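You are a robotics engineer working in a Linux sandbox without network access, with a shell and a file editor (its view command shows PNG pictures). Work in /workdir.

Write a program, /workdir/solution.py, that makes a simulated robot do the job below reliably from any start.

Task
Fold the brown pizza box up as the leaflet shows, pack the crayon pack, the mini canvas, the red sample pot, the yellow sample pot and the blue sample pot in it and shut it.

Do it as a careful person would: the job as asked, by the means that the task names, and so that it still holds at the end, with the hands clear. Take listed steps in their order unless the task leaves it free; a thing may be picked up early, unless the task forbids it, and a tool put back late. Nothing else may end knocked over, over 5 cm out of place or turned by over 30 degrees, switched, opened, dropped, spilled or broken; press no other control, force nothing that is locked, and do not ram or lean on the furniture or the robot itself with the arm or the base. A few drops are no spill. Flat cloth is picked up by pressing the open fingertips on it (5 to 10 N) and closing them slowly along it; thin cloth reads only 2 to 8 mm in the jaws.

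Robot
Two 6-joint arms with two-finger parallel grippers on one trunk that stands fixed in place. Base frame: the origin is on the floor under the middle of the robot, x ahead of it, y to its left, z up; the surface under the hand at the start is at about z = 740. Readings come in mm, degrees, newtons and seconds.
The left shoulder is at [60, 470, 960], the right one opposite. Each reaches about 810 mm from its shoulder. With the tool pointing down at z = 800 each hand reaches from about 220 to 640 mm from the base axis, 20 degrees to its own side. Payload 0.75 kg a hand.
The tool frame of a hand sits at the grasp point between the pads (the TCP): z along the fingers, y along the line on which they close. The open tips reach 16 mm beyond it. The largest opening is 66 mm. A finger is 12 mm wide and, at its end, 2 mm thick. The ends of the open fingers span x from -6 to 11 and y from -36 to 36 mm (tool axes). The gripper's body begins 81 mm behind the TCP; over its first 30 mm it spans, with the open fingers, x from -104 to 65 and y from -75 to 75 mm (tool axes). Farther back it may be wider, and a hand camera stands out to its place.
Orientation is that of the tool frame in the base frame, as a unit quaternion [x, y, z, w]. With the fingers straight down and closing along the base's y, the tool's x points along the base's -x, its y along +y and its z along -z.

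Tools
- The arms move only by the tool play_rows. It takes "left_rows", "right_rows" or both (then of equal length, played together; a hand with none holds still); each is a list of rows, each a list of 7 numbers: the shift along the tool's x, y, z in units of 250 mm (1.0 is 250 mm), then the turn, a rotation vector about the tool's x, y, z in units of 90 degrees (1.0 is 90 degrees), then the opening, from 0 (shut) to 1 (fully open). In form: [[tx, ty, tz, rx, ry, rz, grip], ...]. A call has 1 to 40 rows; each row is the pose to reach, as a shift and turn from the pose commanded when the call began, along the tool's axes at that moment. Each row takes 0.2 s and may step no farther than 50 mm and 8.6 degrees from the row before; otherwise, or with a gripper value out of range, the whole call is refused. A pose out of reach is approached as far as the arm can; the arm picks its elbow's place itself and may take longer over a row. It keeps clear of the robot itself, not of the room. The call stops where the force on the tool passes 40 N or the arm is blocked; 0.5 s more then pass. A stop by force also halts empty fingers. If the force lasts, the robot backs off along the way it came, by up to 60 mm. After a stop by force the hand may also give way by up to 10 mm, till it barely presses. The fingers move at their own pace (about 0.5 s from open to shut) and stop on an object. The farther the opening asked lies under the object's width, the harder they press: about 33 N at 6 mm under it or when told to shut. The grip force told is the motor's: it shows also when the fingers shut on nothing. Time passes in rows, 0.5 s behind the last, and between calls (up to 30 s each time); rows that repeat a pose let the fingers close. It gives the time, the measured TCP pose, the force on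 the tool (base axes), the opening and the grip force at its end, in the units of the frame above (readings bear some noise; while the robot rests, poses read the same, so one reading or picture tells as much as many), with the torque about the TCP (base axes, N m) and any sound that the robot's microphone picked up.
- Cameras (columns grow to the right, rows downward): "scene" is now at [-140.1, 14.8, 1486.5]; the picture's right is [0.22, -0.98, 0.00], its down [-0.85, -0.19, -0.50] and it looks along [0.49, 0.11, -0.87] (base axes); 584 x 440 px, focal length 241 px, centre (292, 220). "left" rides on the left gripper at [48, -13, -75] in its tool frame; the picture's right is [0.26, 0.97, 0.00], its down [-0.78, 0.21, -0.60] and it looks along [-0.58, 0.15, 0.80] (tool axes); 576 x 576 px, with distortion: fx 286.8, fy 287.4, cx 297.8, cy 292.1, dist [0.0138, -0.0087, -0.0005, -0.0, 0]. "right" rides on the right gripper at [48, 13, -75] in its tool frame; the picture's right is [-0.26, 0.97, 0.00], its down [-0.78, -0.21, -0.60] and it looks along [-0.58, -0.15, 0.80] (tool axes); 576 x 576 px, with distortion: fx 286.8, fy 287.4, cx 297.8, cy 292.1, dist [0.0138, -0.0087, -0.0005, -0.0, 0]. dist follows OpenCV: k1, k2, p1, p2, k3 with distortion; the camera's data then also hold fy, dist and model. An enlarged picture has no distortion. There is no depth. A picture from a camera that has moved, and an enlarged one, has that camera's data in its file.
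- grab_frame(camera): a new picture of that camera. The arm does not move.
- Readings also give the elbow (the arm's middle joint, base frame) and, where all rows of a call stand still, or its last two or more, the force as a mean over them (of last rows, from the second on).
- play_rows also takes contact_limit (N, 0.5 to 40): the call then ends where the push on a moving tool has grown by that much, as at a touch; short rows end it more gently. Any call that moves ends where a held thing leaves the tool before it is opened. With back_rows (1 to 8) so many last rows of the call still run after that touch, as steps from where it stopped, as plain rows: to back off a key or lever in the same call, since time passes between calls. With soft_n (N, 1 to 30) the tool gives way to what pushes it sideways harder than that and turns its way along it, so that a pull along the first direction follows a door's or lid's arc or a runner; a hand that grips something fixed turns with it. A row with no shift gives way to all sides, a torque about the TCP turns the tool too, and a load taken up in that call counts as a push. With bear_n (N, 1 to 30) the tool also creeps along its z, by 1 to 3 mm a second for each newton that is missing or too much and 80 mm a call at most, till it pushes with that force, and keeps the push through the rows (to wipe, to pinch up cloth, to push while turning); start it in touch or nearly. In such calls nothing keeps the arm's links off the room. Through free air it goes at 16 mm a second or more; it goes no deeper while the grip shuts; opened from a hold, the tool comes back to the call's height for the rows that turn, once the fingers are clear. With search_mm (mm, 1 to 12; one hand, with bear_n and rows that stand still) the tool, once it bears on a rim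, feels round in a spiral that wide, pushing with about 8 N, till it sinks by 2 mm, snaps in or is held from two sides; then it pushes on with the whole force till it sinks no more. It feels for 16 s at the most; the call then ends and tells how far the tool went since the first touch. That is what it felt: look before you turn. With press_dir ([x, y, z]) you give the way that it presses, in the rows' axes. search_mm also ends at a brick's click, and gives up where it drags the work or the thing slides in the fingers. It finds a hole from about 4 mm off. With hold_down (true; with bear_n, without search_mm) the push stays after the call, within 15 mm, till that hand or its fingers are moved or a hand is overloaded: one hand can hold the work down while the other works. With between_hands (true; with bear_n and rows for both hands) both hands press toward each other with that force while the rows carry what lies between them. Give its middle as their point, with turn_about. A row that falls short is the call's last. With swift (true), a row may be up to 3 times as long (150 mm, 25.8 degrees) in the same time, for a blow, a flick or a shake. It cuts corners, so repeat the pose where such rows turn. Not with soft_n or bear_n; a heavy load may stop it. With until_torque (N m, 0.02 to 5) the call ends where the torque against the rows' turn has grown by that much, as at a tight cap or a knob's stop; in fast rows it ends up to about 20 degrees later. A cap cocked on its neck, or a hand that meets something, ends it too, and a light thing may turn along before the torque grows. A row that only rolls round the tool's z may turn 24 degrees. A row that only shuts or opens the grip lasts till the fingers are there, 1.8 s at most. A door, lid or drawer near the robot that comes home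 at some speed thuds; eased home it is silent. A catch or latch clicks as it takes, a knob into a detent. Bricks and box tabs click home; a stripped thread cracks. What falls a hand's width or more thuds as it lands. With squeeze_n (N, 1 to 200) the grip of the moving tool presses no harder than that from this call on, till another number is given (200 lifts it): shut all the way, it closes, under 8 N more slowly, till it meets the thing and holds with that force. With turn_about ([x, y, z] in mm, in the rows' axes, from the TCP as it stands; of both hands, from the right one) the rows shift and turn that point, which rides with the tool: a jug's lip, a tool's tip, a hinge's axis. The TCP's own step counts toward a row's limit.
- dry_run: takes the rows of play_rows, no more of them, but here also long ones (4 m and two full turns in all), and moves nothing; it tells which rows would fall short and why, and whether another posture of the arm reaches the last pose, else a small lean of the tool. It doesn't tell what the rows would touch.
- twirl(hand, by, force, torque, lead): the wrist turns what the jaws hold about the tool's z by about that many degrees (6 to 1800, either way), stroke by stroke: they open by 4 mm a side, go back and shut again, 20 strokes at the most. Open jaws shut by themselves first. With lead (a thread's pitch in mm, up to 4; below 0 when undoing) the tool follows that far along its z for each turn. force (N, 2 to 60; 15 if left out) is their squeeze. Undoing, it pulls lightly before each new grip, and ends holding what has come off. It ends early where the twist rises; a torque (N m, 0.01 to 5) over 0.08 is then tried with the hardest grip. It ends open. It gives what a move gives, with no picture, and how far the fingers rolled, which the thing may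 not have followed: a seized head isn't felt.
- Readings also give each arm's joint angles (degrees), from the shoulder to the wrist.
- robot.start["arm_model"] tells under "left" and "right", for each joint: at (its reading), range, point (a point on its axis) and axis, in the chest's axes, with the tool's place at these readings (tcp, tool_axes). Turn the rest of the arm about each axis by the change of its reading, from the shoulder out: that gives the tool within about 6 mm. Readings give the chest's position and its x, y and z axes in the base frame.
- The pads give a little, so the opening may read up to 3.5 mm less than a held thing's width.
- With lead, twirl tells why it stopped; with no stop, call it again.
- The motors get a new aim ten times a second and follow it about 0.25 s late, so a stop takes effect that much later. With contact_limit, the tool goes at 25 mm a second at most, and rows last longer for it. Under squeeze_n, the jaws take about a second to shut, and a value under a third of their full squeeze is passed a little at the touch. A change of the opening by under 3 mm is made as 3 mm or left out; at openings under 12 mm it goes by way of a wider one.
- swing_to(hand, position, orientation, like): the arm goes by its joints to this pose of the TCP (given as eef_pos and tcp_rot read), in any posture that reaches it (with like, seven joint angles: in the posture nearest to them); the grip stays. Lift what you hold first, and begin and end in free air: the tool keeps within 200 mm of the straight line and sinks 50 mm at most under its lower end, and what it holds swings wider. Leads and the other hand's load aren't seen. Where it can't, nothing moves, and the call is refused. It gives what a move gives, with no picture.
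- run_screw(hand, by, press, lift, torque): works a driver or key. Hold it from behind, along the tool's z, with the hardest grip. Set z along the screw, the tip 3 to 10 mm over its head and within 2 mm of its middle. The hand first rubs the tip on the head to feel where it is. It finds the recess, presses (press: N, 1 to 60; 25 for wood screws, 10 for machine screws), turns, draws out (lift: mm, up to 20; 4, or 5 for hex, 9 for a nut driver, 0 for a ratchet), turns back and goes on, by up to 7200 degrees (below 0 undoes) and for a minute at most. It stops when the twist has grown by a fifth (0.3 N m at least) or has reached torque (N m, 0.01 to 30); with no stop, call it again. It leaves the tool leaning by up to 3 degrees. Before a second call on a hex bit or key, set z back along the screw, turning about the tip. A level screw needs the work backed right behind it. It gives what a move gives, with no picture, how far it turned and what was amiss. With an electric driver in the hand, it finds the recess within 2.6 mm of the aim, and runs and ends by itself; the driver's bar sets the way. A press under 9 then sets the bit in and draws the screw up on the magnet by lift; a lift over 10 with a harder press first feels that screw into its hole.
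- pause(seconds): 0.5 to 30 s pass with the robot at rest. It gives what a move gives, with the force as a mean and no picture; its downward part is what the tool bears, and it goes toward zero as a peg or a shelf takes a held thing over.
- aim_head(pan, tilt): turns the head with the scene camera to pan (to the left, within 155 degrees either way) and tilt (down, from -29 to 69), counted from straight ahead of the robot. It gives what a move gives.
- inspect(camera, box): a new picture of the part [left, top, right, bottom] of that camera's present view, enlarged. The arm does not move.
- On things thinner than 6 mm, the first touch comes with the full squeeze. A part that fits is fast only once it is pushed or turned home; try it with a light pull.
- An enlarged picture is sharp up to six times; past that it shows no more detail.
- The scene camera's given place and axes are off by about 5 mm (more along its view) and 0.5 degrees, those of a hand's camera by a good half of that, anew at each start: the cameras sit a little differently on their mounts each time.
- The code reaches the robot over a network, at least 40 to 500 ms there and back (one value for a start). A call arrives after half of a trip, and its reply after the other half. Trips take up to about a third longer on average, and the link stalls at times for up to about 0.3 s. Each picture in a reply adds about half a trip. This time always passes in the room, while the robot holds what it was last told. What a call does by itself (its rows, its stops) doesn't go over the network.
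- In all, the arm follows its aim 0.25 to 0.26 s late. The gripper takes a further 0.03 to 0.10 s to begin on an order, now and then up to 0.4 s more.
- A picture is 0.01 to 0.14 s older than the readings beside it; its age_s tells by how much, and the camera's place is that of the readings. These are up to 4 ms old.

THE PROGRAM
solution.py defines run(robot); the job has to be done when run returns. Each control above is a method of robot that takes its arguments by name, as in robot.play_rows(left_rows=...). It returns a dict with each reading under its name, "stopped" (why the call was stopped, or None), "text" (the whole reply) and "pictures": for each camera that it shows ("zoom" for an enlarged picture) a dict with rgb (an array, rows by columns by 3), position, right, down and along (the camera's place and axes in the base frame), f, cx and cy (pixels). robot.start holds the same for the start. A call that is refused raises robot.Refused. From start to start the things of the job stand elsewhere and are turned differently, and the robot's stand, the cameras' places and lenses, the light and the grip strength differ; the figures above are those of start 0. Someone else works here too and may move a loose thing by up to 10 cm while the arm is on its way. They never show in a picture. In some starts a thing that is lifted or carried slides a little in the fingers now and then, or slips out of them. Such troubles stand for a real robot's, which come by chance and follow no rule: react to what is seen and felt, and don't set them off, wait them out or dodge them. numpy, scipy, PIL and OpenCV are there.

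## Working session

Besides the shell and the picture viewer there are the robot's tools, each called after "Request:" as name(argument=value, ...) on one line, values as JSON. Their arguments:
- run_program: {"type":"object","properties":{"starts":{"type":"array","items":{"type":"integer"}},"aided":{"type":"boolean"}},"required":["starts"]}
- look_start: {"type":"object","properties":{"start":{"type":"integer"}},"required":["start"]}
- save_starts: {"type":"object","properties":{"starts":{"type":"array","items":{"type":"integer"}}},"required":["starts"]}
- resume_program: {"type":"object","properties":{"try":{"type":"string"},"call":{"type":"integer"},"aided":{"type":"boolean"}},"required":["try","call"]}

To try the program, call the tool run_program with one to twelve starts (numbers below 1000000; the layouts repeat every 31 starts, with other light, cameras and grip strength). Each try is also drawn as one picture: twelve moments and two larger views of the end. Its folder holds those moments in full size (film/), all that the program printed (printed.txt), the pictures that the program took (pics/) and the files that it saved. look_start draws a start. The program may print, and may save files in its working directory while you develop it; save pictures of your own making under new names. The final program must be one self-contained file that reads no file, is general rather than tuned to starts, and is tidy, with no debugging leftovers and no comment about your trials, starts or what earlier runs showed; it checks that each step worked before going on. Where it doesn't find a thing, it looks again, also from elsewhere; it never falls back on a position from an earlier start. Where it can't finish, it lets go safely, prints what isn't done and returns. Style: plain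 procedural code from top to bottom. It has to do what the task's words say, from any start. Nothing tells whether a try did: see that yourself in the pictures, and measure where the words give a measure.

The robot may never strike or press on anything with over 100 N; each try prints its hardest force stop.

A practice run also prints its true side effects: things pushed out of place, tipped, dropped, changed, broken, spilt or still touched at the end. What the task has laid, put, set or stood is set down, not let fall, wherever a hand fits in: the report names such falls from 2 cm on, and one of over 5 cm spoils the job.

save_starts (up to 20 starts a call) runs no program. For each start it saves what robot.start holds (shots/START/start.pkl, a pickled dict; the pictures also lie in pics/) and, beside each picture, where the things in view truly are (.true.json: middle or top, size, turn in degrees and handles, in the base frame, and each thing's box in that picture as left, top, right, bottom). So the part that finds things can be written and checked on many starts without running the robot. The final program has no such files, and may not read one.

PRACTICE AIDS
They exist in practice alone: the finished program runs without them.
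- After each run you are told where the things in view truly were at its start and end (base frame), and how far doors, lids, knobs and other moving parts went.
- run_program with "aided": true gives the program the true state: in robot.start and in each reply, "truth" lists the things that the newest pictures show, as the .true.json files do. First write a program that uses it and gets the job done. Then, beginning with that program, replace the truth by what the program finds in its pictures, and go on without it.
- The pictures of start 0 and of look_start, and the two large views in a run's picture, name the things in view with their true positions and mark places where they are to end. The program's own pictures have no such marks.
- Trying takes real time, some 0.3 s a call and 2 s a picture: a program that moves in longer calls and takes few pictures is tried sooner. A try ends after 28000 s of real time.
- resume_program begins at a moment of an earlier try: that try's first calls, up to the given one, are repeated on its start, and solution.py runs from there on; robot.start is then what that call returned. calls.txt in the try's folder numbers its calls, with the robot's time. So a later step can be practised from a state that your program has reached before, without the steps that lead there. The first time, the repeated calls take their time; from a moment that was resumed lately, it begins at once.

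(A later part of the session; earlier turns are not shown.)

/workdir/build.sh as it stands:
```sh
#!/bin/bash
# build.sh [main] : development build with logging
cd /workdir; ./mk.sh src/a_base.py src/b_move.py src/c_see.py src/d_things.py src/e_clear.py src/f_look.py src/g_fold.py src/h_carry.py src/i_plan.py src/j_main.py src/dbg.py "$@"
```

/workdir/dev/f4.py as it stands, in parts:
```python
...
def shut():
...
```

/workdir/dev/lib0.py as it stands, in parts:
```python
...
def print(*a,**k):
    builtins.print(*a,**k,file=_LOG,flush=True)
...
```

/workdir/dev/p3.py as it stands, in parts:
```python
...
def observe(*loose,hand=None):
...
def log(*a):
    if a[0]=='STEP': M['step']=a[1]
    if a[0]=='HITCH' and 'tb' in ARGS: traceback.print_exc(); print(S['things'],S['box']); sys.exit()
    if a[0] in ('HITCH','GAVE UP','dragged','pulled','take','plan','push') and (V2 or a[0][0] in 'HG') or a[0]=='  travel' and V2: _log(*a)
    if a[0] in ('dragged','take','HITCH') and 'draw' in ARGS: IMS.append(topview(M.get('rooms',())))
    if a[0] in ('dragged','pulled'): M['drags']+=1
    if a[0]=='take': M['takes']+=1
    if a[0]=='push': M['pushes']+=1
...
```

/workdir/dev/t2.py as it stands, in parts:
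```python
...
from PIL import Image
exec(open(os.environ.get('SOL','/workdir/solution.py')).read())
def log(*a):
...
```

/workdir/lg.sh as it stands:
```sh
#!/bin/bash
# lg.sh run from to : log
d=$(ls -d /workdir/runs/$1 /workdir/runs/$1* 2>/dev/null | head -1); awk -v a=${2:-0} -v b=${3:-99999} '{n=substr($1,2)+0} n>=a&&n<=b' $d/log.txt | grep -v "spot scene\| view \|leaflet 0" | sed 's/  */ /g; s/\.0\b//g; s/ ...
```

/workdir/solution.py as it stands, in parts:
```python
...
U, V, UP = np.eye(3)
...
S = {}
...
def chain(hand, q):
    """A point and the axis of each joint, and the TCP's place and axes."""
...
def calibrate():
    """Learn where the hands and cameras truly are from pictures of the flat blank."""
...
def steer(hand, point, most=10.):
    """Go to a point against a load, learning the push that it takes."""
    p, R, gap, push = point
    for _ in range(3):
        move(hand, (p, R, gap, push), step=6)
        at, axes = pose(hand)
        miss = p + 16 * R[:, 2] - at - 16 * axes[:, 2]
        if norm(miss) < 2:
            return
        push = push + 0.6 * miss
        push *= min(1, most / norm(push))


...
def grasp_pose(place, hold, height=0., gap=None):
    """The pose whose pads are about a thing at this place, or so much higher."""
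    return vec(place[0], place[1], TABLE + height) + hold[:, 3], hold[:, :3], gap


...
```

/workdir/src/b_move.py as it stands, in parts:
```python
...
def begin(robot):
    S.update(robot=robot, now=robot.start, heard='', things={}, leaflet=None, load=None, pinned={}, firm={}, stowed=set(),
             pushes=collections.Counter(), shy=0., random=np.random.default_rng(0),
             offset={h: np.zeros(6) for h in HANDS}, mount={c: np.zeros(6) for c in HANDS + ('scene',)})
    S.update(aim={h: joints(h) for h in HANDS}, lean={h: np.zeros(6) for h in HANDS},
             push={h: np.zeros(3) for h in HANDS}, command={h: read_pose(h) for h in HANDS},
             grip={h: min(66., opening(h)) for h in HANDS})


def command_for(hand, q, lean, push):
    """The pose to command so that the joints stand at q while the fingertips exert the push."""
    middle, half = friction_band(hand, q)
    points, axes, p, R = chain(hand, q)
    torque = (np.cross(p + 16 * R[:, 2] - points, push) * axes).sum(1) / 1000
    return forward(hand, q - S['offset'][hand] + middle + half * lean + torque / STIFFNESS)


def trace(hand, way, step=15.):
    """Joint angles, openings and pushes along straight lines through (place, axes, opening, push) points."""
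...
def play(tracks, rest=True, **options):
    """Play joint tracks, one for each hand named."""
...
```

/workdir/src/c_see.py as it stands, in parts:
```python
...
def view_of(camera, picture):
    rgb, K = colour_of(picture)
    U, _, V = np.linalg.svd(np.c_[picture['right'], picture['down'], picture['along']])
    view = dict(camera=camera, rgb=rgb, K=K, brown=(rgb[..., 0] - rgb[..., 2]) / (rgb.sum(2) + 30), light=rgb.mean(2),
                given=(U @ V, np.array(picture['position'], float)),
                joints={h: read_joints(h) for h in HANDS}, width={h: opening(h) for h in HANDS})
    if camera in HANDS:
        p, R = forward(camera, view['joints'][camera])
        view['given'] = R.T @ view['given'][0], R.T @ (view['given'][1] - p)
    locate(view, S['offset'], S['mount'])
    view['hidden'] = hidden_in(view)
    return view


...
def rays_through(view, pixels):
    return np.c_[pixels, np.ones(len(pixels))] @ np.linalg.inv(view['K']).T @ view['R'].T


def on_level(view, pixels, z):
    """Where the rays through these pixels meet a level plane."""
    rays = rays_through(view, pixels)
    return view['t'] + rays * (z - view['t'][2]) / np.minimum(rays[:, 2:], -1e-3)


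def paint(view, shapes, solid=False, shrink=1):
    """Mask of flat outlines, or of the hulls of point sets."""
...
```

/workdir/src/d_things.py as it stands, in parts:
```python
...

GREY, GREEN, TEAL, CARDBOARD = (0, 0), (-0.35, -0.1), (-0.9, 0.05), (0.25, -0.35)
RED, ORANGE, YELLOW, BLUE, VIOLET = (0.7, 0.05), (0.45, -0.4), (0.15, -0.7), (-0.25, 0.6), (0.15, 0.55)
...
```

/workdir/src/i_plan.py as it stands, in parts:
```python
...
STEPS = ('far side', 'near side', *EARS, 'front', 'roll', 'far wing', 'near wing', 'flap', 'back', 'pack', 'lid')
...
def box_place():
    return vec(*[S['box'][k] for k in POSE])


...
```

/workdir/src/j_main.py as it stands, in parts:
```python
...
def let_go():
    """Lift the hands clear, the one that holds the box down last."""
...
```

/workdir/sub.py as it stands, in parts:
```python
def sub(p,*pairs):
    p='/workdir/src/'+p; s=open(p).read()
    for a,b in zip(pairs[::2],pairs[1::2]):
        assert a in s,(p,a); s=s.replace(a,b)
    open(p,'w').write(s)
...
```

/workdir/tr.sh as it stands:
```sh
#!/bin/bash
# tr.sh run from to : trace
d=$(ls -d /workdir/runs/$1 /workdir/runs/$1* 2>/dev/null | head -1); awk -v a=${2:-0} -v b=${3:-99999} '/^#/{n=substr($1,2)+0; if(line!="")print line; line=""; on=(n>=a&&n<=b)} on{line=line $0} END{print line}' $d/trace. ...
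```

```bash
cd /workdir; cat src/i_plan.py src/j_main.py
```

```text
# ---------------------------------------------------------------- where the box should lie for each step

STEPS = ('far side', 'near side', *EARS, 'front', 'roll', 'far wing', 'near wing', 'flap', 'back', 'pack', 'lid')
PLACES = np.arange(280, 501, 5.), np.arange(-80, 201, 5.), np.arange(-16, 17, 4.)
MOVE_COST, COST_PER = 1.5, vec(0.004, 0.004, 0.02)


def box_place():
    return vec(*[S['box'][k] for k in POSE])


def is_at(place):
    return abs((place - box_place()) * [1, 1, 2.5]).max() < 3.5


def ways_of(step):
    """The poses of each hand that bound the reach and the room that a step takes."""
    def pinned(name):
        return {PINS[name][0]: pin_way(name)}
    if step == 'front':
        return dict(left=pin_way('front of the base') + pin_way('base from the back'), right=edge_way(FOLDS[step]) + wall_way())
    if step in FOLDS:
        way = bend_way(FOLDS[step], 0)
        return dict(pinned(FOLDS[step].pin), left=edge_way(FOLDS[step]) + way[:3] + way[-4:])
    if step in EARS:
        return dict(pinned(EAR_PIN[EARS[step][1]]), **{HANDS[EARS[step][1] < 0]: ear_way(step)})
    if step == 'roll':
        return dict(pinned('base from the back'), right=roll_way() + ridge_way())
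    if step == 'back':
        return dict(right=front_grip_way(), left=[wing_grip(0, 50, 80), wing_grip(0, 50), wing_grip(70, 0), behind(-300, 20)])
    if step == 'pack':
        return dict(right=[tip((*SPOTS[name], 70), leaning(V + U * 0.7, 16 * is_round(name)) @ frame(-UP, V), 0, 50) for name in SPOTS])
    return dict(right=backstop_way() + [raised(cage(23, 214, 27), 60)] + tuck_way(), left=[behind(-300, 50), under_lid(86), on_lid(67, 85)])


def card_before(step):
    """The card's panels in the box's frame as they stand when a step begins."""
    done = STEPS[:STEPS.index(step)]
    box = {name: 90. for name in done + ('top', 'inner') * ('roll' in done) if name in PANELS}
    box.update({name: 40. for name in ('front', 'back') if name in done[-2:] and 'roll' not in done[-1:]})
    return [shape - TABLE * UP for shape in card_shapes(dict(box, x=0., y=0., yaw=0.))]


def footprint(shapes):
    """The distance from the shapes, on a grid in the box's frame with 2 mm cells."""
    mask = np.ones((500, 600), np.uint8)
    for shape in shapes:
        cv2.fillConvexPoly(mask, cv2.convexHull(np.round(shape[:, 1::-1] / 2 + 250).astype(np.int32)), 0)
    return 2 * cv2.distanceTransform(mask, cv2.DIST_L2, 5)


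@functools.lru_cache(None)
def demands_of(step):
    """What a step takes, in the box's frame: the places of the wrists, of the hands and of the card, the points
    that need the table under them, and the footprints of the card and of all that comes low over the table."""
    ways, card = ways_of(step), card_before(step)
    wrists = []
    for hand, way in ways.items():
        for p, R, _, *push in way:
            wrist = p - HAND * R[:, 2]
            wrists.append((hand, in_box(wrist), norm(wrist - shoulder(hand)) + reach_left(hand, p, R, -push[0][2] if push else 0)))
    hands = [in_box(hand_points(*point[:3])) for way in ways.values() for point in way]
    low = [points[points[:, 2] < 26] for points in hands if points[:, 2].min() < 26]
    hands = np.concatenate(hands)
    bearing = np.r_[hands[hands[:, 2] < 3], block((-60, 60), (-92 if step in ('roll', 'back', 'lid') else -45, 60), (0,))]
    return dict(wrists=wrists, hands=hands, card=np.concatenate(card), bearing=bearing, sliding=footprint(card), working=footprint(card + low))


def margins(step, places):
    """How much a step has to spare, in reach and in room, with the box at each of these places."""
    need, facing, result = demands_of(step), rz(S['leaflet'][2])[:, 0], np.zeros(len(places))
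    for yaw in np.unique(places[:, 2]):
        Q, at = rz(yaw), places[places[:, 2] == yaw] * [1, 1, 0] + TABLE * UP
        spare = [reach - norm(at + Q @ wrist - shoulder(hand), axis=1) for hand, wrist, reach in need['wrists']]
        solid = np.r_[need['hands'], need['card']] @ Q.T
        solid = solid[solid[:, 2] < LEAFLET['size'][2]]
        spare.append((vec(*S['leaflet'][:2], TABLE) - at) @ facing - (solid @ facing - LEAFLET['lean'] * solid[:, 2]).max() - 5)
        spare.append(at[:, 0] + (need['hands'][need['hands'][:, 2] < DECK[1] - TABLE + 10] @ Q[0]).min() - DECK[0] - S['shy'])
        spare += [at[:, k] + (need['bearing'] @ Q[k]).min() - S['table'][k] - 4 for k in (0, 1)]
        result[places[:, 2] == yaw] = np.min(spare, 0)
    return result


def joints_allow(step):
    return all(joint_room(inverse(hand, p, R)) > 4 for hand, way in ways_of(step).items() for p, R, *_ in way)


def distance_from(distances, places, points):
    """How far each point lies from a footprint, for each of the box's places."""
    x, y = points[:, 0] - places[:, :1], points[:, 1] - places[:, 1:2]
    c, s = cos(places[:, 2:]), sin(places[:, 2:])
    u, v = np.round([c * x + s * y, c * y - s * x]).astype(int) // 2 + 250
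    return distances[np.clip(u, 0, 499), np.clip(v, 0, 599)]


def plan_places(step, shunned=None):
    """The box's place for this step (away from a shunned one) and for each later step, with as few and as short moves as may be."""
    places = np.r_[[box_place()], block(*PLACES)]
    steps, to_go, onward = STEPS[STEPS.index(step):], [], 0.
    loose = np.reshape([S['things'][name] for name in loose_things()], (-1, 3))

    def cost_of_move(start):
        return MOVE_COST + abs(places - start) @ COST_PER
    for later in steps[::-1]:
        spare = margins(later, places)
        cost = np.where(spare < 0, 4 - spare, 0) + 0.005 * np.clip(12 - spare, 0, 12) ** 2 + 0.0005 * (places[:, 2] + 6) ** 2
        cost[0] = (4 - spare[0]) * (spare[0] < 0) + 9 * (not joints_allow(later))
        cost += 0.15 * (distance_from(demands_of(later)['working'], places, loose) < 30).sum(1)
        cost += 0.01 * np.maximum(0, S['table'][1] + 70 - places[:, 1] - demands_of(later)['card'][:, 1].min())
        if later == step and shunned is not None:
            cost += 4 * (abs((places - shunned) * [1, 1, 3]).max(1) < 18)
        to_go.insert(0, cost + onward)
        moved = to_go[0][1:].reshape([len(axis) for axis in PLACES])
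        for axis, rate in zip(PLACES, COST_PER):
            moved = (moved[..., None] + rate * abs(axis[:, None] - axis)[:, None, None]).min(0)
        onward = np.minimum(to_go[0], np.r_[(to_go[0] + cost_of_move(places[0])).min(), MOVE_COST + moved.ravel()])
    chosen, at = [], 0
    for costs in to_go:
        moved = costs + cost_of_move(places[at])
        at = at if costs[at] <= moved.min() else moved.argmin()
        chosen.append(places[at])
    log('plan', step, box_place(), *[(s, p, round(margins(s, p[None])[0])) for s, p, o in zip(steps, chosen, [box_place()] + chosen) if (p != o).any()], 'least', round(min(margins(s, p[None])[0] for s, p in zip(steps, chosen))))
    return list(zip(steps, chosen))


def room_left_by(plan):
    """A function that gives how far points lie from where the box will slide and the fingers will work on it.
    Points for the fingers that are to take a thing count only against the box as it will stand for packing."""
    areas, before = [], box_place()
    for step, place in plan:
        areas.append((demands_of(step)['working'], place[None]))
        if (place != before).any():
            areas.append((demands_of(step)['sliding'], np.linspace(before, place, 12)))
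        before = place

    def room(points, fingers=None):
        result = np.min([distance_from(distances, places, points).min(0) for distances, places in areas], 0)
        if fingers is not None:
            result = np.minimum(result, distance_from(demands_of('pack')['sliding'], before[None], fingers).min() + 6)
        return result
    return room


def in_the_way(room):
    return [name for name in loose_things() if room(outline_of(name, S['things'][name])).min() < 6]


def free_fingers(name, room):
    """Move the neighbour that most hems a thing in."""
    fingers = fingers_at(name, S['things'][name])
    gaps = {other: distance_to(other, S['things'][other], fingers).min() for other in loose_things() if other != name}
    return any(move_aside(other, room) for other in sorted(gaps, key=gaps.get) if gaps[other] < 15)


def give_way(name):
    """Slide the box away from a thing that it hems in."""
    box, shifts = S['box'], block(range(-60, 61, 20), range(-60, 61, 20), (0,))
    for shift in sorted(shifts, key=norm)[1:] if not can_grip(name, S['things'][name]) else ():
        place = box_place() + shift
        S['box'] = dict(box, **dict(zip(POSE, place)))
        card, base = np.concatenate(card_shapes(S['box'])), card_shapes(S['box'], ['base'])[0]
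        helps = (off_leaflet(card).min() > 8 and on_table(base, -20) and base[:, 0].min() > DECK[0] + 10
                 and can_grip(name, S['things'][name], True))
        S['box'] = box
        if helps and not set(in_the_way(lambda points: distance_from(card_footprint(), place[None], points))) - {name}:
            return slide_box(place)
    return False


def card_footprint():
    return footprint([in_box(shape) for shape in card_shapes(S['box'])])


def dislodge(names, *rooms):
    """Move one of these things aside, or else what hems one in: a neighbour or the box."""
    return (any(move_aside(name, room) for room in rooms for name in names)
            or any(free_fingers(name, rooms[-1]) for name in names) or any(give_way(name) for name in names))


def clear_away(plan):
    """Move the things that are in the way of the plan's first step aside, and before the box is first worked on or
    moved, those that will be in the way or hemmed in later. Gives whether the first step has room."""
    now, later = room_left_by(plan[:1]), room_left_by(plan)
    for _ in range(10):
        if not in_the_way(now) or not dislodge(in_the_way(now), later, now):
            break
    if plan[0][0] == STEPS[0] or not is_at(plan[0][1]):
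        for name in THINGS:
            if name in loose_things() and later(outline_of(name, S['things'][name]), fingers_at(name, S['things'][name])).min() <= 6:
                move_aside(name, later)
    return not in_the_way(now)


def carried_to(place, point):
    """Where a pose comes to that goes along with the box to a place."""
    return rz(place[2]) @ in_box(point[0]) + [place[0], place[1], TABLE], rz(place[2] - S['box']['yaw']) @ point[1]


def next_stretch(rest):
    """The box's places along the next part of this much way, kept off the leaflet."""
    path = np.linspace(box_place(), box_place() + rest / max(1, abs(rest / [70, 70, 10]).max()), 10)
    for place in path[1:]:
        place[0] -= max(0, 5 - off_leaflet(np.concatenate(card_shapes(dict(S['box'], **dict(zip(POSE, place)))))).min())
    return path


def box_slid_to(place):
    """Look at the box after it has been slid to about this place, and have what is packed go along."""
    yaw, packed = S['box']['yaw'], {name: in_box(vec(*S['things'][name][:2], TABLE)) for name in THINGS if is_packed(name)}
    S['box'].update(zip(POSE, place))
    observe()
    for name, at in packed.items():
        S['things'][name] = vec(*at_box(at)[:2], S['things'][name][2] + S['box']['yaw'] - yaw)


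def pull(goal):
    """Slide the box to a place by its front wall. Gives False if the right hand does not reach so far."""
    poses = [carried_to(place, point) for place in (box_place(), goal) for point in front_grip_way()[:2]]
    if any(joint_room(inverse('right', *point)) < 4 or reach_left('right', *point) < -2 for point in poses):
        return False
    grip_front()
    for _ in range(5):
        if not is_at(goal):
            path = next_stretch(goal - box_place())
            move('right', *[carried_to(place, aim('right')) + (0, -3 * UP) for place in path[1:]], step=8)
            box_slid_to(path[-1])
    lift_off('right')
    box_slid_to(box_place())
    log('pulled', goal, box_place())
    return True


def drag(goal):
    """Slide the box to a place under the fingertips of both hands, or some of the way under the one that reaches it.
    Gives False if neither does."""
    if angle_of('back') > 9:
        spots = dict(right=[(0, -20), *SPOTS.values()], left=[])
    else:
        spots = dict(right=[(0, -15)] if angle_of('front') > 3 else [(0, -60), (0, -175)], left=[(0, 230), (0, 170), (0, 120)])
        spots['left'] = sorted([spot for spot in spots['left'] if spot[1] - spots['right'][0][1] >= 180],
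                               key=lambda spot: abs(norm(at_box((*spot, 0)) - shoulder('left')) - 520))

    def on_card(spot, place):
        return rz(place[2]) @ vec(*spot, 0) + [place[0], place[1], TABLE]
    holds = {}
    for hand in HANDS:
        park(hand)
    for hand in HANDS[::-1]:
        clearance = clearance_for(hand)
        for spot, tilt in itertools.product(spots[hand], TILTS[:4]):
            fit = [hold_of(yaw, tilt) for yaw in ALL_ROUND if room_at(hand, on_card(spot, goal), hold_of(yaw, tilt), -4, 0, off_fixtures) > 8]
            hold = best_hold(hand, on_card(spot, box_place()), fit, -4, 0, clearance, 10)
            if hold is not None:
                holds[hand] = spot, hold
                travel(hand, *grasp_pose(on_card(spot, box_place()), hold, 65, 0))
                break
    if not holds:
        return False
    check_unmoved()
    start = box_place()
    play({hand: trace(hand, [grasp_pose(at_box((*spot, 0)), hold, z, 0) + (-f * UP,) for z, f in ((8, 0), (-4, 0), (-4, 6))], 8)
          for hand, (spot, hold) in holds.items()}, squeeze_n=200)
    level = {hand: np.clip(tip_now(hand, 0)[2] - 5, -7, 3) for hand in holds}
    for _ in range(7 if len(holds) > 1 else 1):
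        rest, under = (goal - box_place()) * [1, 1, len(holds) - 1], {hand: tip_now(hand, 0) for hand in holds}
        if is_at(box_place() + rest) or any(norm(under[hand][:2] - holds[hand][0]) > 30 for hand in holds):
            break
        path, tracks = next_stretch(rest), {}
        for hand, (_, hold) in holds.items():
            tips = [on_card(under[hand][:2], place) for place in path]
            tracks[hand] = trace(hand, [grasp_pose(b - 5 * hold[:, 2], hold, level[hand], 0) + (3 * unit(b - a + 1e-6) - 8 * UP,)
                                        for a, b in zip(tips, tips[1:])])
        play(tracks)
        box_slid_to(path[-1])
    play({hand: trace(hand, [raised(pose(hand) + (0,), z) for z in (2, 70)], 12) for hand in holds})
    box_slid_to(box_place())
    log('dragged', {h: holds[h][0] for h in holds}, start, goal, box_place())
    return True


def slide_box(goal):
    return angle_of('back') > 9 and pull(goal) or drag(goal)


def make_room(step, shunned=None):
    """Have the box where the step can be done, with nothing in the way."""
    for _ in range(8):
        refresh_things()
        plan = plan_places(step, shunned)
        goal = plan[0][1]
        if not clear_away(plan):
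            goal = next((place for place in np.linspace(goal, box_place(), 12)[:-2] if not in_the_way(room_left_by([(step, place)]))), None)
            if goal is None:
                raise Hitch('things stay in the way of the box')
        elif is_at(goal):
            return
        if not slide_box(goal):
            if margins(step, box_place()[None])[0] < -5 or in_the_way(room_left_by([(step, box_place())])):
                raise Hitch('neither hand can slide the box')
            return


# ---------------------------------------------------------------- the job

def pack_one():
    """Pack the next thing that can be packed, or else bring one to hand. What has fallen into the box is set down
    anew, if the fingers can get at it. Gives whether all were in."""
    def places(name):
        return lambda hand: places_in_box(name)
    observe()
    refresh_things()
    for name in THINGS:
        if is_packed(name) and name not in S['stowed']:
            if not carry(name, places(name), CARD, 66):
                S['stowed'].add(name)
            return False
    names = loose_things()
    if not (any(way(name, places(name), CARD, 66) for way in (carry, bring) for name in names)
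            or dislodge(names, room_left_by([('lid', box_place())]))):
        left_out = [name for name in THINGS if not is_packed(name)]
        if left_out:
            raise Hitch('the %s cannot be %s' % (left_out[0], 'taken' if left_out[0] in names else 'found'))
        return True
    return False


def let_go():
    """Lift the hands clear, the one that holds the box down last."""
    S['load'] = None
    for hand in sorted(HANDS, key=lambda hand: hand in S['pinned']):
        try:
            lift_off(hand)
        except Hitch:
            pass


def creases_of(step):
    return dict(roll=('front', 'inner', 'top'), back=('back', 'lid'), lid=('back', 'lid'), pack=()).get(step, (step,))


def insist(step, what, action, *args, tries=12):
    """Do a step till its action reports that it is done. Now and then a next try has the box lie elsewhere."""
    failed, trouble = 0, None
    for _ in range(tries):
        try:
            if trouble:
                observe(*creases_of(step))
            make_room(step, box_place() if failed % 4 == 3 and step != 'lid' else None)
            log('STEP', step)
            if action(*args):
                return
            failed, trouble = (failed + 1) * (step != 'pack'), None
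        except Hitch as hitch:
            log('HITCH', step, hitch)
            failed, trouble = failed + 1, hitch
            let_go()
    raise GiveUp('%s (%s)' % (what, trouble) if trouble else what)


def get_ready():
    for hand in HANDS:
        S['aim'][hand] = inverse(hand, *PARK[hand])
        settle(hand)
    for attempt in range(3):
        try:
            return calibrate()
        except Hitch as hitch:
            log('HITCH', hitch)
            for hand in HANDS:
                park(hand)
    raise GiveUp('the cameras do not agree on where the box lies')


def run(robot):
    begin(robot)
    hook('', robot.start)
    try:
        get_ready()
        for name in ('far side', 'near side'):
            insist(name, 'the %s does not stand' % name, fold, name)
        for name in EARS:
            insist(name, 'the %s is not folded in' % name, fold_ear, name)
        insist('front', 'the front wall does not stand', raise_front)
        insist('roll', 'the front wall is not locked', roll_front)
        for name in ('far wing', 'near wing', 'flap'):
            insist(name, 'the lid\'s %s does not stand' % name, fold, name)
        insist('back', 'the back wall does not come up', raise_back)
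        insist('pack', 'not all things are packed', pack_one, tries=30)
        insist('lid', 'the lid does not stay shut', shut_lid)
        for hand in HANDS:
            park(hand)
        observe('lid')
        log('DONE')
    except (GiveUp, Hitch) as trouble:
        log('GAVE UP', trouble)
        let_go()
        print('Not done:', trouble)
```

```bash
cd /workdir; ./lg.sh 099_start141 395 470 | cut -c1-260; ls runs/099_start141 | grep -v pkl
```

```text
#397 914s see [392 -44.6 0.4] 0.96 [-8 0.4 0.4] {back=(24.8 26.2) lid=(0 -1.5)}
#398 914s plan pack [392 -44.6 0.4] least 38
#398 914s STEP pack
#399 914s see [392 -44.5 0.4] 0.95 [-8 0.5 0.4]
#403 930s spot right crayon pack 0.86 [516.5 -238.3] 90.7
#407 938s take crayon pack right height 0.46 width 49 tilt 0 off 0 to [365.2 -80.6 90.4]
#409 942s STOP stopped in row 5 (right hand): the held thing left the tool; the commanded pose is now the measured one
#411 944s HITCH pack stopped in row 5 (right hand): the held thing left the tool; the commanded pose is now the measured one
#413 946s see [392 -44.3 0.4] 0.95 [-8 0.7 0.4]
#415 946s plan pack [392 -44.3 0.4] least 38
#415 946s STEP pack
#416 946s see [392 -44.3 0.4] 0.96 [-8 0.7 0.4]
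#419 955s spot right crayon pack 0.86 [517.1 -238.2] 90
#422 962s take crayon pack right height -0.03 width 49 tilt 0 off 0 to [365.2 -80.5 90.4]
#426 973s put r err [-0.2 -0.1 0.8] tipz 6.8 F [-2.6 -2.6 1.7] g 49
#430 977s spot right crayon pack 0.82 [365.2 -80.5] 90.7
#431 977s plan pack [392 -44.3 0.4] least 38
#431 977s STEP pack
#432 977s see [391.9 -44.4 0.4] 0.96 [-8.1 0.6 0.4]
#436 986s spot right mini canvas 0.88 [285.2 -216.5] 283.2
#439 993s take mini canvas right height -0.72 width 50.5 tilt 0 off 0 to [357.7 -6.6 90.4]
#443 1004s put r err [-1.5 -0.3 1.2] tipz 6.6 F [0.7 0.9 -1.8] g 50.5
#447 1008s spot right mini canvas 0.85 [359.2 -5.1] 270.7
#448 1008s plan pack [391.9 -44.4 0.4] least 38
#448 1008s STEP pack
#449 1008s see [392 -44.2 0.5] 0.95 [-8 0.8 0.5]
#453 1018s spot right red sample pot 0.03 [403.3 -263.5] 0
#453 1018s spot right red sample pot 0.89 [360.9 -242.2] 0
#455 1021s spot right red sample pot 0.85 [360.6 -241.3] 0
#458 1028s take red sample pot right height -0.73 width 33 tilt 0 off 0 to [444.4 -85.8 90.5]
#462 1038s put r err [0.1 -1.5 0.3] tipz 5.7 F [-1 -2 -0.5] g 33
#466 1043s spot right red sample pot 0.83 [444.4 -86.4] 0
#467 1043s plan pack [392 -44.2 0.5] least 37
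#467 1043s STEP pack
#468 1043s see [392 -44.3 0.4] 0.97 [-8 0.7 0.4]
calls.txt
film
film.png
log.txt
pics
printed.txt
solution.py
trace.txt
```

```bash
cd /workdir; ./lg.sh 099_start130 140 160 | cut -c1-260; ./tr.sh 099_start130 146 153 | cut -c1-200;  ./lg.sh 099_start134 140 156 | cut -c1-260; ./tr.sh 099_start134 146 153 | cut -c1-200; ./lg.sh 099_start129 108 120 | cut -c1-300
```

```text
#142 370s put r err [-1.3 -1.1 0.6] tipz 6.8 F [0.3 -0.3 3.8] g 32.9
#146 375s spot right red sample pot 0.87 [284.6 -195.9] 0
#146 375s STEP near side
#149 382s see [381.8 60.6 -4.7] 0.95 [0.8 -4.4 -0.7]
#150 387s STOP stopped in row 17 (right hand): the force on the tool passed its limit at 47 N (the readings are from after th
#152 389s HITCH near side stopped in row 17 (right hand): the force on the tool passed its limit at 47 N (the readings are from after the stop); the commanded pose is now the measured one
#154 392s see [381.9 60.8 -4.7] 0.96 [0.9 -5.2 -0.7] {near side=(0.51 0.2)}
#155 392s plan near side [381.9 60.8 -4.7] (far wing [370 -40 -4] 12) least 7
#155 392s STEP near side
#158 403s see [382.2 60.8 -4.7] 0.95 [1.2 -5.2 -0.7]
#159 408s pin r err [0.8 0.3 2.1] tipz 1.17 F [5.4 4 28.4] g 0
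#160 408s see [382.3 61 -4.6] 0.95 [1.3 -5 -0.6]
#147 lift_off r tip [-75.4 -263.2 128] err [-1.2 -1.6 1.6] F [0.4 -1.6 -1.3] g 53.8
#148 travel r tip [42.5 -24.1 73.5] err [1.6 1.4 3.5] F [-0.9 -0.7 0.1] g 0
#150 pin {y=66} r tip [41.5 -22.5 3.5] err [0.2 -0.1 0.1] F [1.4 2.2 -0.5] g 0
#153 lift_off r tip [42.2 -24.2 84.9] err [0.8 -1.7 1.4] F [-0.5 -2 0] g 0

#142 361s see [388.1 -39.9 0] 0.88 [-0.9 -0.9 0] {near side=(87.6 88.7)}
#143 361s plan far be [388.1 -39.9 0] (front [365 -40 -4] 9) least 9
#143 361s STEP far be
#148 379s see [388 -40.7 -0] 0.85 [-1 -0.7 -0]
#149 384s STOP stopped in row 17 (right hand): the force on the tool passed its limit at 42 N (the readings are from after th
#151 386s HITCH far be stopped in row 17 (right hand): the force on the tool passed its limit at 42 N (the readings are from after the stop); the commanded pose is now the measured one
#153 389s see [388.4 -40.3 0] 0.86 [-0.6 -0.3 0]
#154 389s plan far be [388.4 -40.3 0] (front [365 -40 -4] 9) least 9
#154 389s STEP far be
#146 lift_off {y=-40} r tip [40.1 -28.8 80.6] err [-0.5 -2.2 -1.2] F [1.6 0.6 -0.9] g 0
#147 travel r tip [1.2 -77.1 69.8] err [-1.5 -0.8 -0.2] F [-1.1 0.1 -1.4] g 0
#149 pin r tip [6.3 -76 4.4] err [-0.1 -0.8 -0.5] F [0.8 0.1 -0.7] g 0
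#152 lift_off r tip [7.1 -75.7 83.1] err [0.9 0.3 -1.3] F [1 0.4 -1.5] g 0

#109 274s see [380 69.7 1.1] 0.97 [-2 1.7 0.1]
#110 279s pin r err [0.7 0.1 2.6] tipz 1.62 F [1.2 0.1 29.2] g 0
#111 279s see [380.2 70.6 1.2] 0.96 [-1.8 1.6 0.2]
#113 286s >> left hand out of reach, approached as far as the arm can: row 8 (row 8: the arm would meet the robot's body; short by 8 mm and 1 degrees)
#115 288s HITCH near side out of reach
#118 294s see [379.7 69.8 1.1] 1 [-1.3 1.8 0.1] {near side=(0 0.1)}
#119 294s plan near side [379.7 69.8 1.1] (near side [390 70 0] 6) (far be [370 60 0] 25) (far wing [375 -30 0] 0) least 0
```

```bash
cd /workdir; cat > final.py <<'EOF'
"""Build the final solution.py from src/ without the development statements."""
import ast, re, sys
parts = 'a_base b_move c_see d_things e_clear f_look g_fold h_carry i_plan j_main'.split()
text = ''.join(open(f'/workdir/src/{p}.py').read() for p in parts)
DEV = {'log', 'hook', 'st', 'note'}
def is_dev(e):
    if isinstance(e, ast.IfExp): e = e.body
    return isinstance(e, ast.Call) and isinstance(e.func, ast.Name) and e.func.id in DEV
lines = text.split('\n'); drop = set()
for node in ast.walk(ast.parse(text)):
    if isinstance(node, ast.Expr) and is_dev(node.value):
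        drop.update(range(node.lineno - 1, node.end_lineno))
text = '\n'.join(l for i, l in enumerate(lines) if i not in drop and not l.rstrip().endswith('# dev'))
tree = ast.parse(text); lines = text.split('\n')
for node in ast.walk(tree):
    if isinstance(node, ast.ExceptHandler) and node.name:
        if not any(isinstance(n, ast.Name) and n.id == node.name for b in node.body for n in ast.walk(b)):
            lines[node.lineno - 1] = lines[node.lineno - 1].replace(' as ' + node.name, '')
text = '\n'.join(lines); tree = ast.parse(text)
# report unused names
used = {n.id for n in ast.walk(tree) if isinstance(n, ast.Name) and isinstance(n.ctx, ast.Load)}
for n in tree.body:
    names = [n.name] if isinstance(n, (ast.FunctionDef, ast.ClassDef)) else [t.id for t in ast.walk(n) if isinstance(t, ast.Name) and isinstance(t.ctx, ast.Store)] if isinstance(n, ast.Assign) else []
    for k in names:
        if k not in used and k != 'run': print('unused global', k)
for f in ast.walk(tree):
    if isinstance(f, ast.FunctionDef):
        loads = {n.id for n in ast.walk(f) if isinstance(n, ast.Name) and isinstance(n.ctx, ast.Load)}
        stores = {n.id for n in ast.walk(f) if isinstance(n, ast.Name) and isinstance(n.ctx, ast.Store)} | {a.arg for a in f.args.args}
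        for k in stores - loads - {'_'}: print('unused in', f.name, k)
assert not DEV & used, DEV & used
out = sys.argv[1] if len(sys.argv) > 1 else '/workdir/solution.py'
open(out, 'w').write(text)
print(len(text.split('\n')), 'lines; longest', max(map(len, text.split('\n'))))
EOF
python3 final.py /tmp/final.py; python3 -m pyflakes /tmp/final.py 2>&1 | head; cat mock.sh
```

```text
unused global on_level
unused global TEAL
unused in arm_shapes axes
unused in arm_points axes
unused in drag start
unused in get_ready attempt
2255 lines; longest 148
python3.13: No module named pyflakes
#!/bin/bash
cd /workdir; ./build.sh; cp solution.py /tmp/mock_sol.py; export SOL=/tmp/mock_sol.py OMP_NUM_THREADS=1 OPENBLAS_NUM_THREADS=1
printf '%s\n' ${@:-$(seq 0 30)} | xargs -P2 -I{} sh -c 'python3 dev/p3.py {} 2>&1 | uniq -c | cut -c6-190 > /tmp/mock_{}.txt'
for k in ${@:-$(seq 0 30)}; do cat /tmp/mock_$k.txt; done
```

```bash
cd /workdir; cat > /tmp/e.py <<'EOF'
exec(open('/workdir/sub.py').read())
sub('c_see.py', '''def on_level(view, pixels, z):
    """Where the rays through these pixels meet a level plane."""
    rays = rays_through(view, pixels)
    return view['t'] + rays * (z - view['t'][2]) / np.minimum(rays[:, 2:], -1e-3)


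''', '')
sub('c_see.py', "    points, axes, p, R = chain(hand, q)\n    ball", "    points, _, p, R = chain(hand, q)\n    ball")
sub('c_see.py', "    U, _, V = np.linalg.svd(np.c_[picture['right'], picture['down'], picture['along']])\n", "    first, _, second = np.linalg.svd(np.c_[picture['right'], picture['down'], picture['along']])\n")
sub('c_see.py', "given=(U @ V, np.array", "given=(first @ second, np.array")
sub('d_things.py', "GREY, GREEN, TEAL, CARDBOARD = (0, 0), (-0.35, -0.1), (-0.9, 0.05), (0.25, -0.35)", "GREY, GREEN, CARDBOARD = (0, 0), (-0.35, -0.1), (0.25, -0.35)")
sub('e_clear.py', "    points, axes, p, R = chain(hand, q)\n    forearm", "    points, _, p, R = chain(hand, q)\n    forearm")
sub('i_plan.py', "    start = box_place()\n    play({hand: trace(hand, [grasp_pose(at_box", "    start = box_place()  # dev\n    play({hand: trace(hand, [grasp_pose(at_box")
sub('j_main.py', "    for attempt in range(3):\n        try:\n            return calibrate()", "    for _ in range(3):\n        try:\n            return calibrate()")
sub('j_main.py', '''    failed, trouble = 0, None
''', '''    S['step'], failed, trouble = step, 0, None
''')
sub('j_main.py', '''        observe('lid')
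        log('DONE')
    except (GiveUp, Hitch) as trouble:
        log('GAVE UP', trouble)
        let_go()
        print('Not done:', trouble)
''', '''        observe('lid')  # dev
        log('DONE')
        print('The box is folded, packed and shut.')
    except (GiveUp, Hitch, robot.Refused, np.linalg.LinAlgError) as trouble:
        log('GAVE UP', trouble)
        let_go()
        print('Stopped: %s. Steps not done: %s.' % (trouble, ', '.join(STEPS[STEPS.index(S['step']):])))
''')
sub('b_move.py', "S.update(robot=robot, now=robot.start, heard='', things={}", "S.update(robot=robot, now=robot.start, step=STEPS[0], heard='', things={}")
EOF
python3 /tmp/e.py; grep -rn "on_level\|TEAL" src dev/p3.py | head; python3 final.py; grep -n "log\b\|hook\|note(\| st(\|truth\|pickle\|open(" solution.py | head -20; cp solution.py old/final_100.py
```

```text
2248 lines; longest 148
564:        shaded = abs(np.log((light[:, :-6] + 5) / (light[:, 6:] + 5))) / 0.2
737:    """Hues (log red over green, log blue over green) of a print: a ground with discs and rectangles on it."""
750:        logs = np.log(view['rgb'] + 12)
807:        step = np.where(seen[4:] & seen[:-4], np.log((light[4:] + 5) / (light[:-4] + 5)), np.nan)
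```

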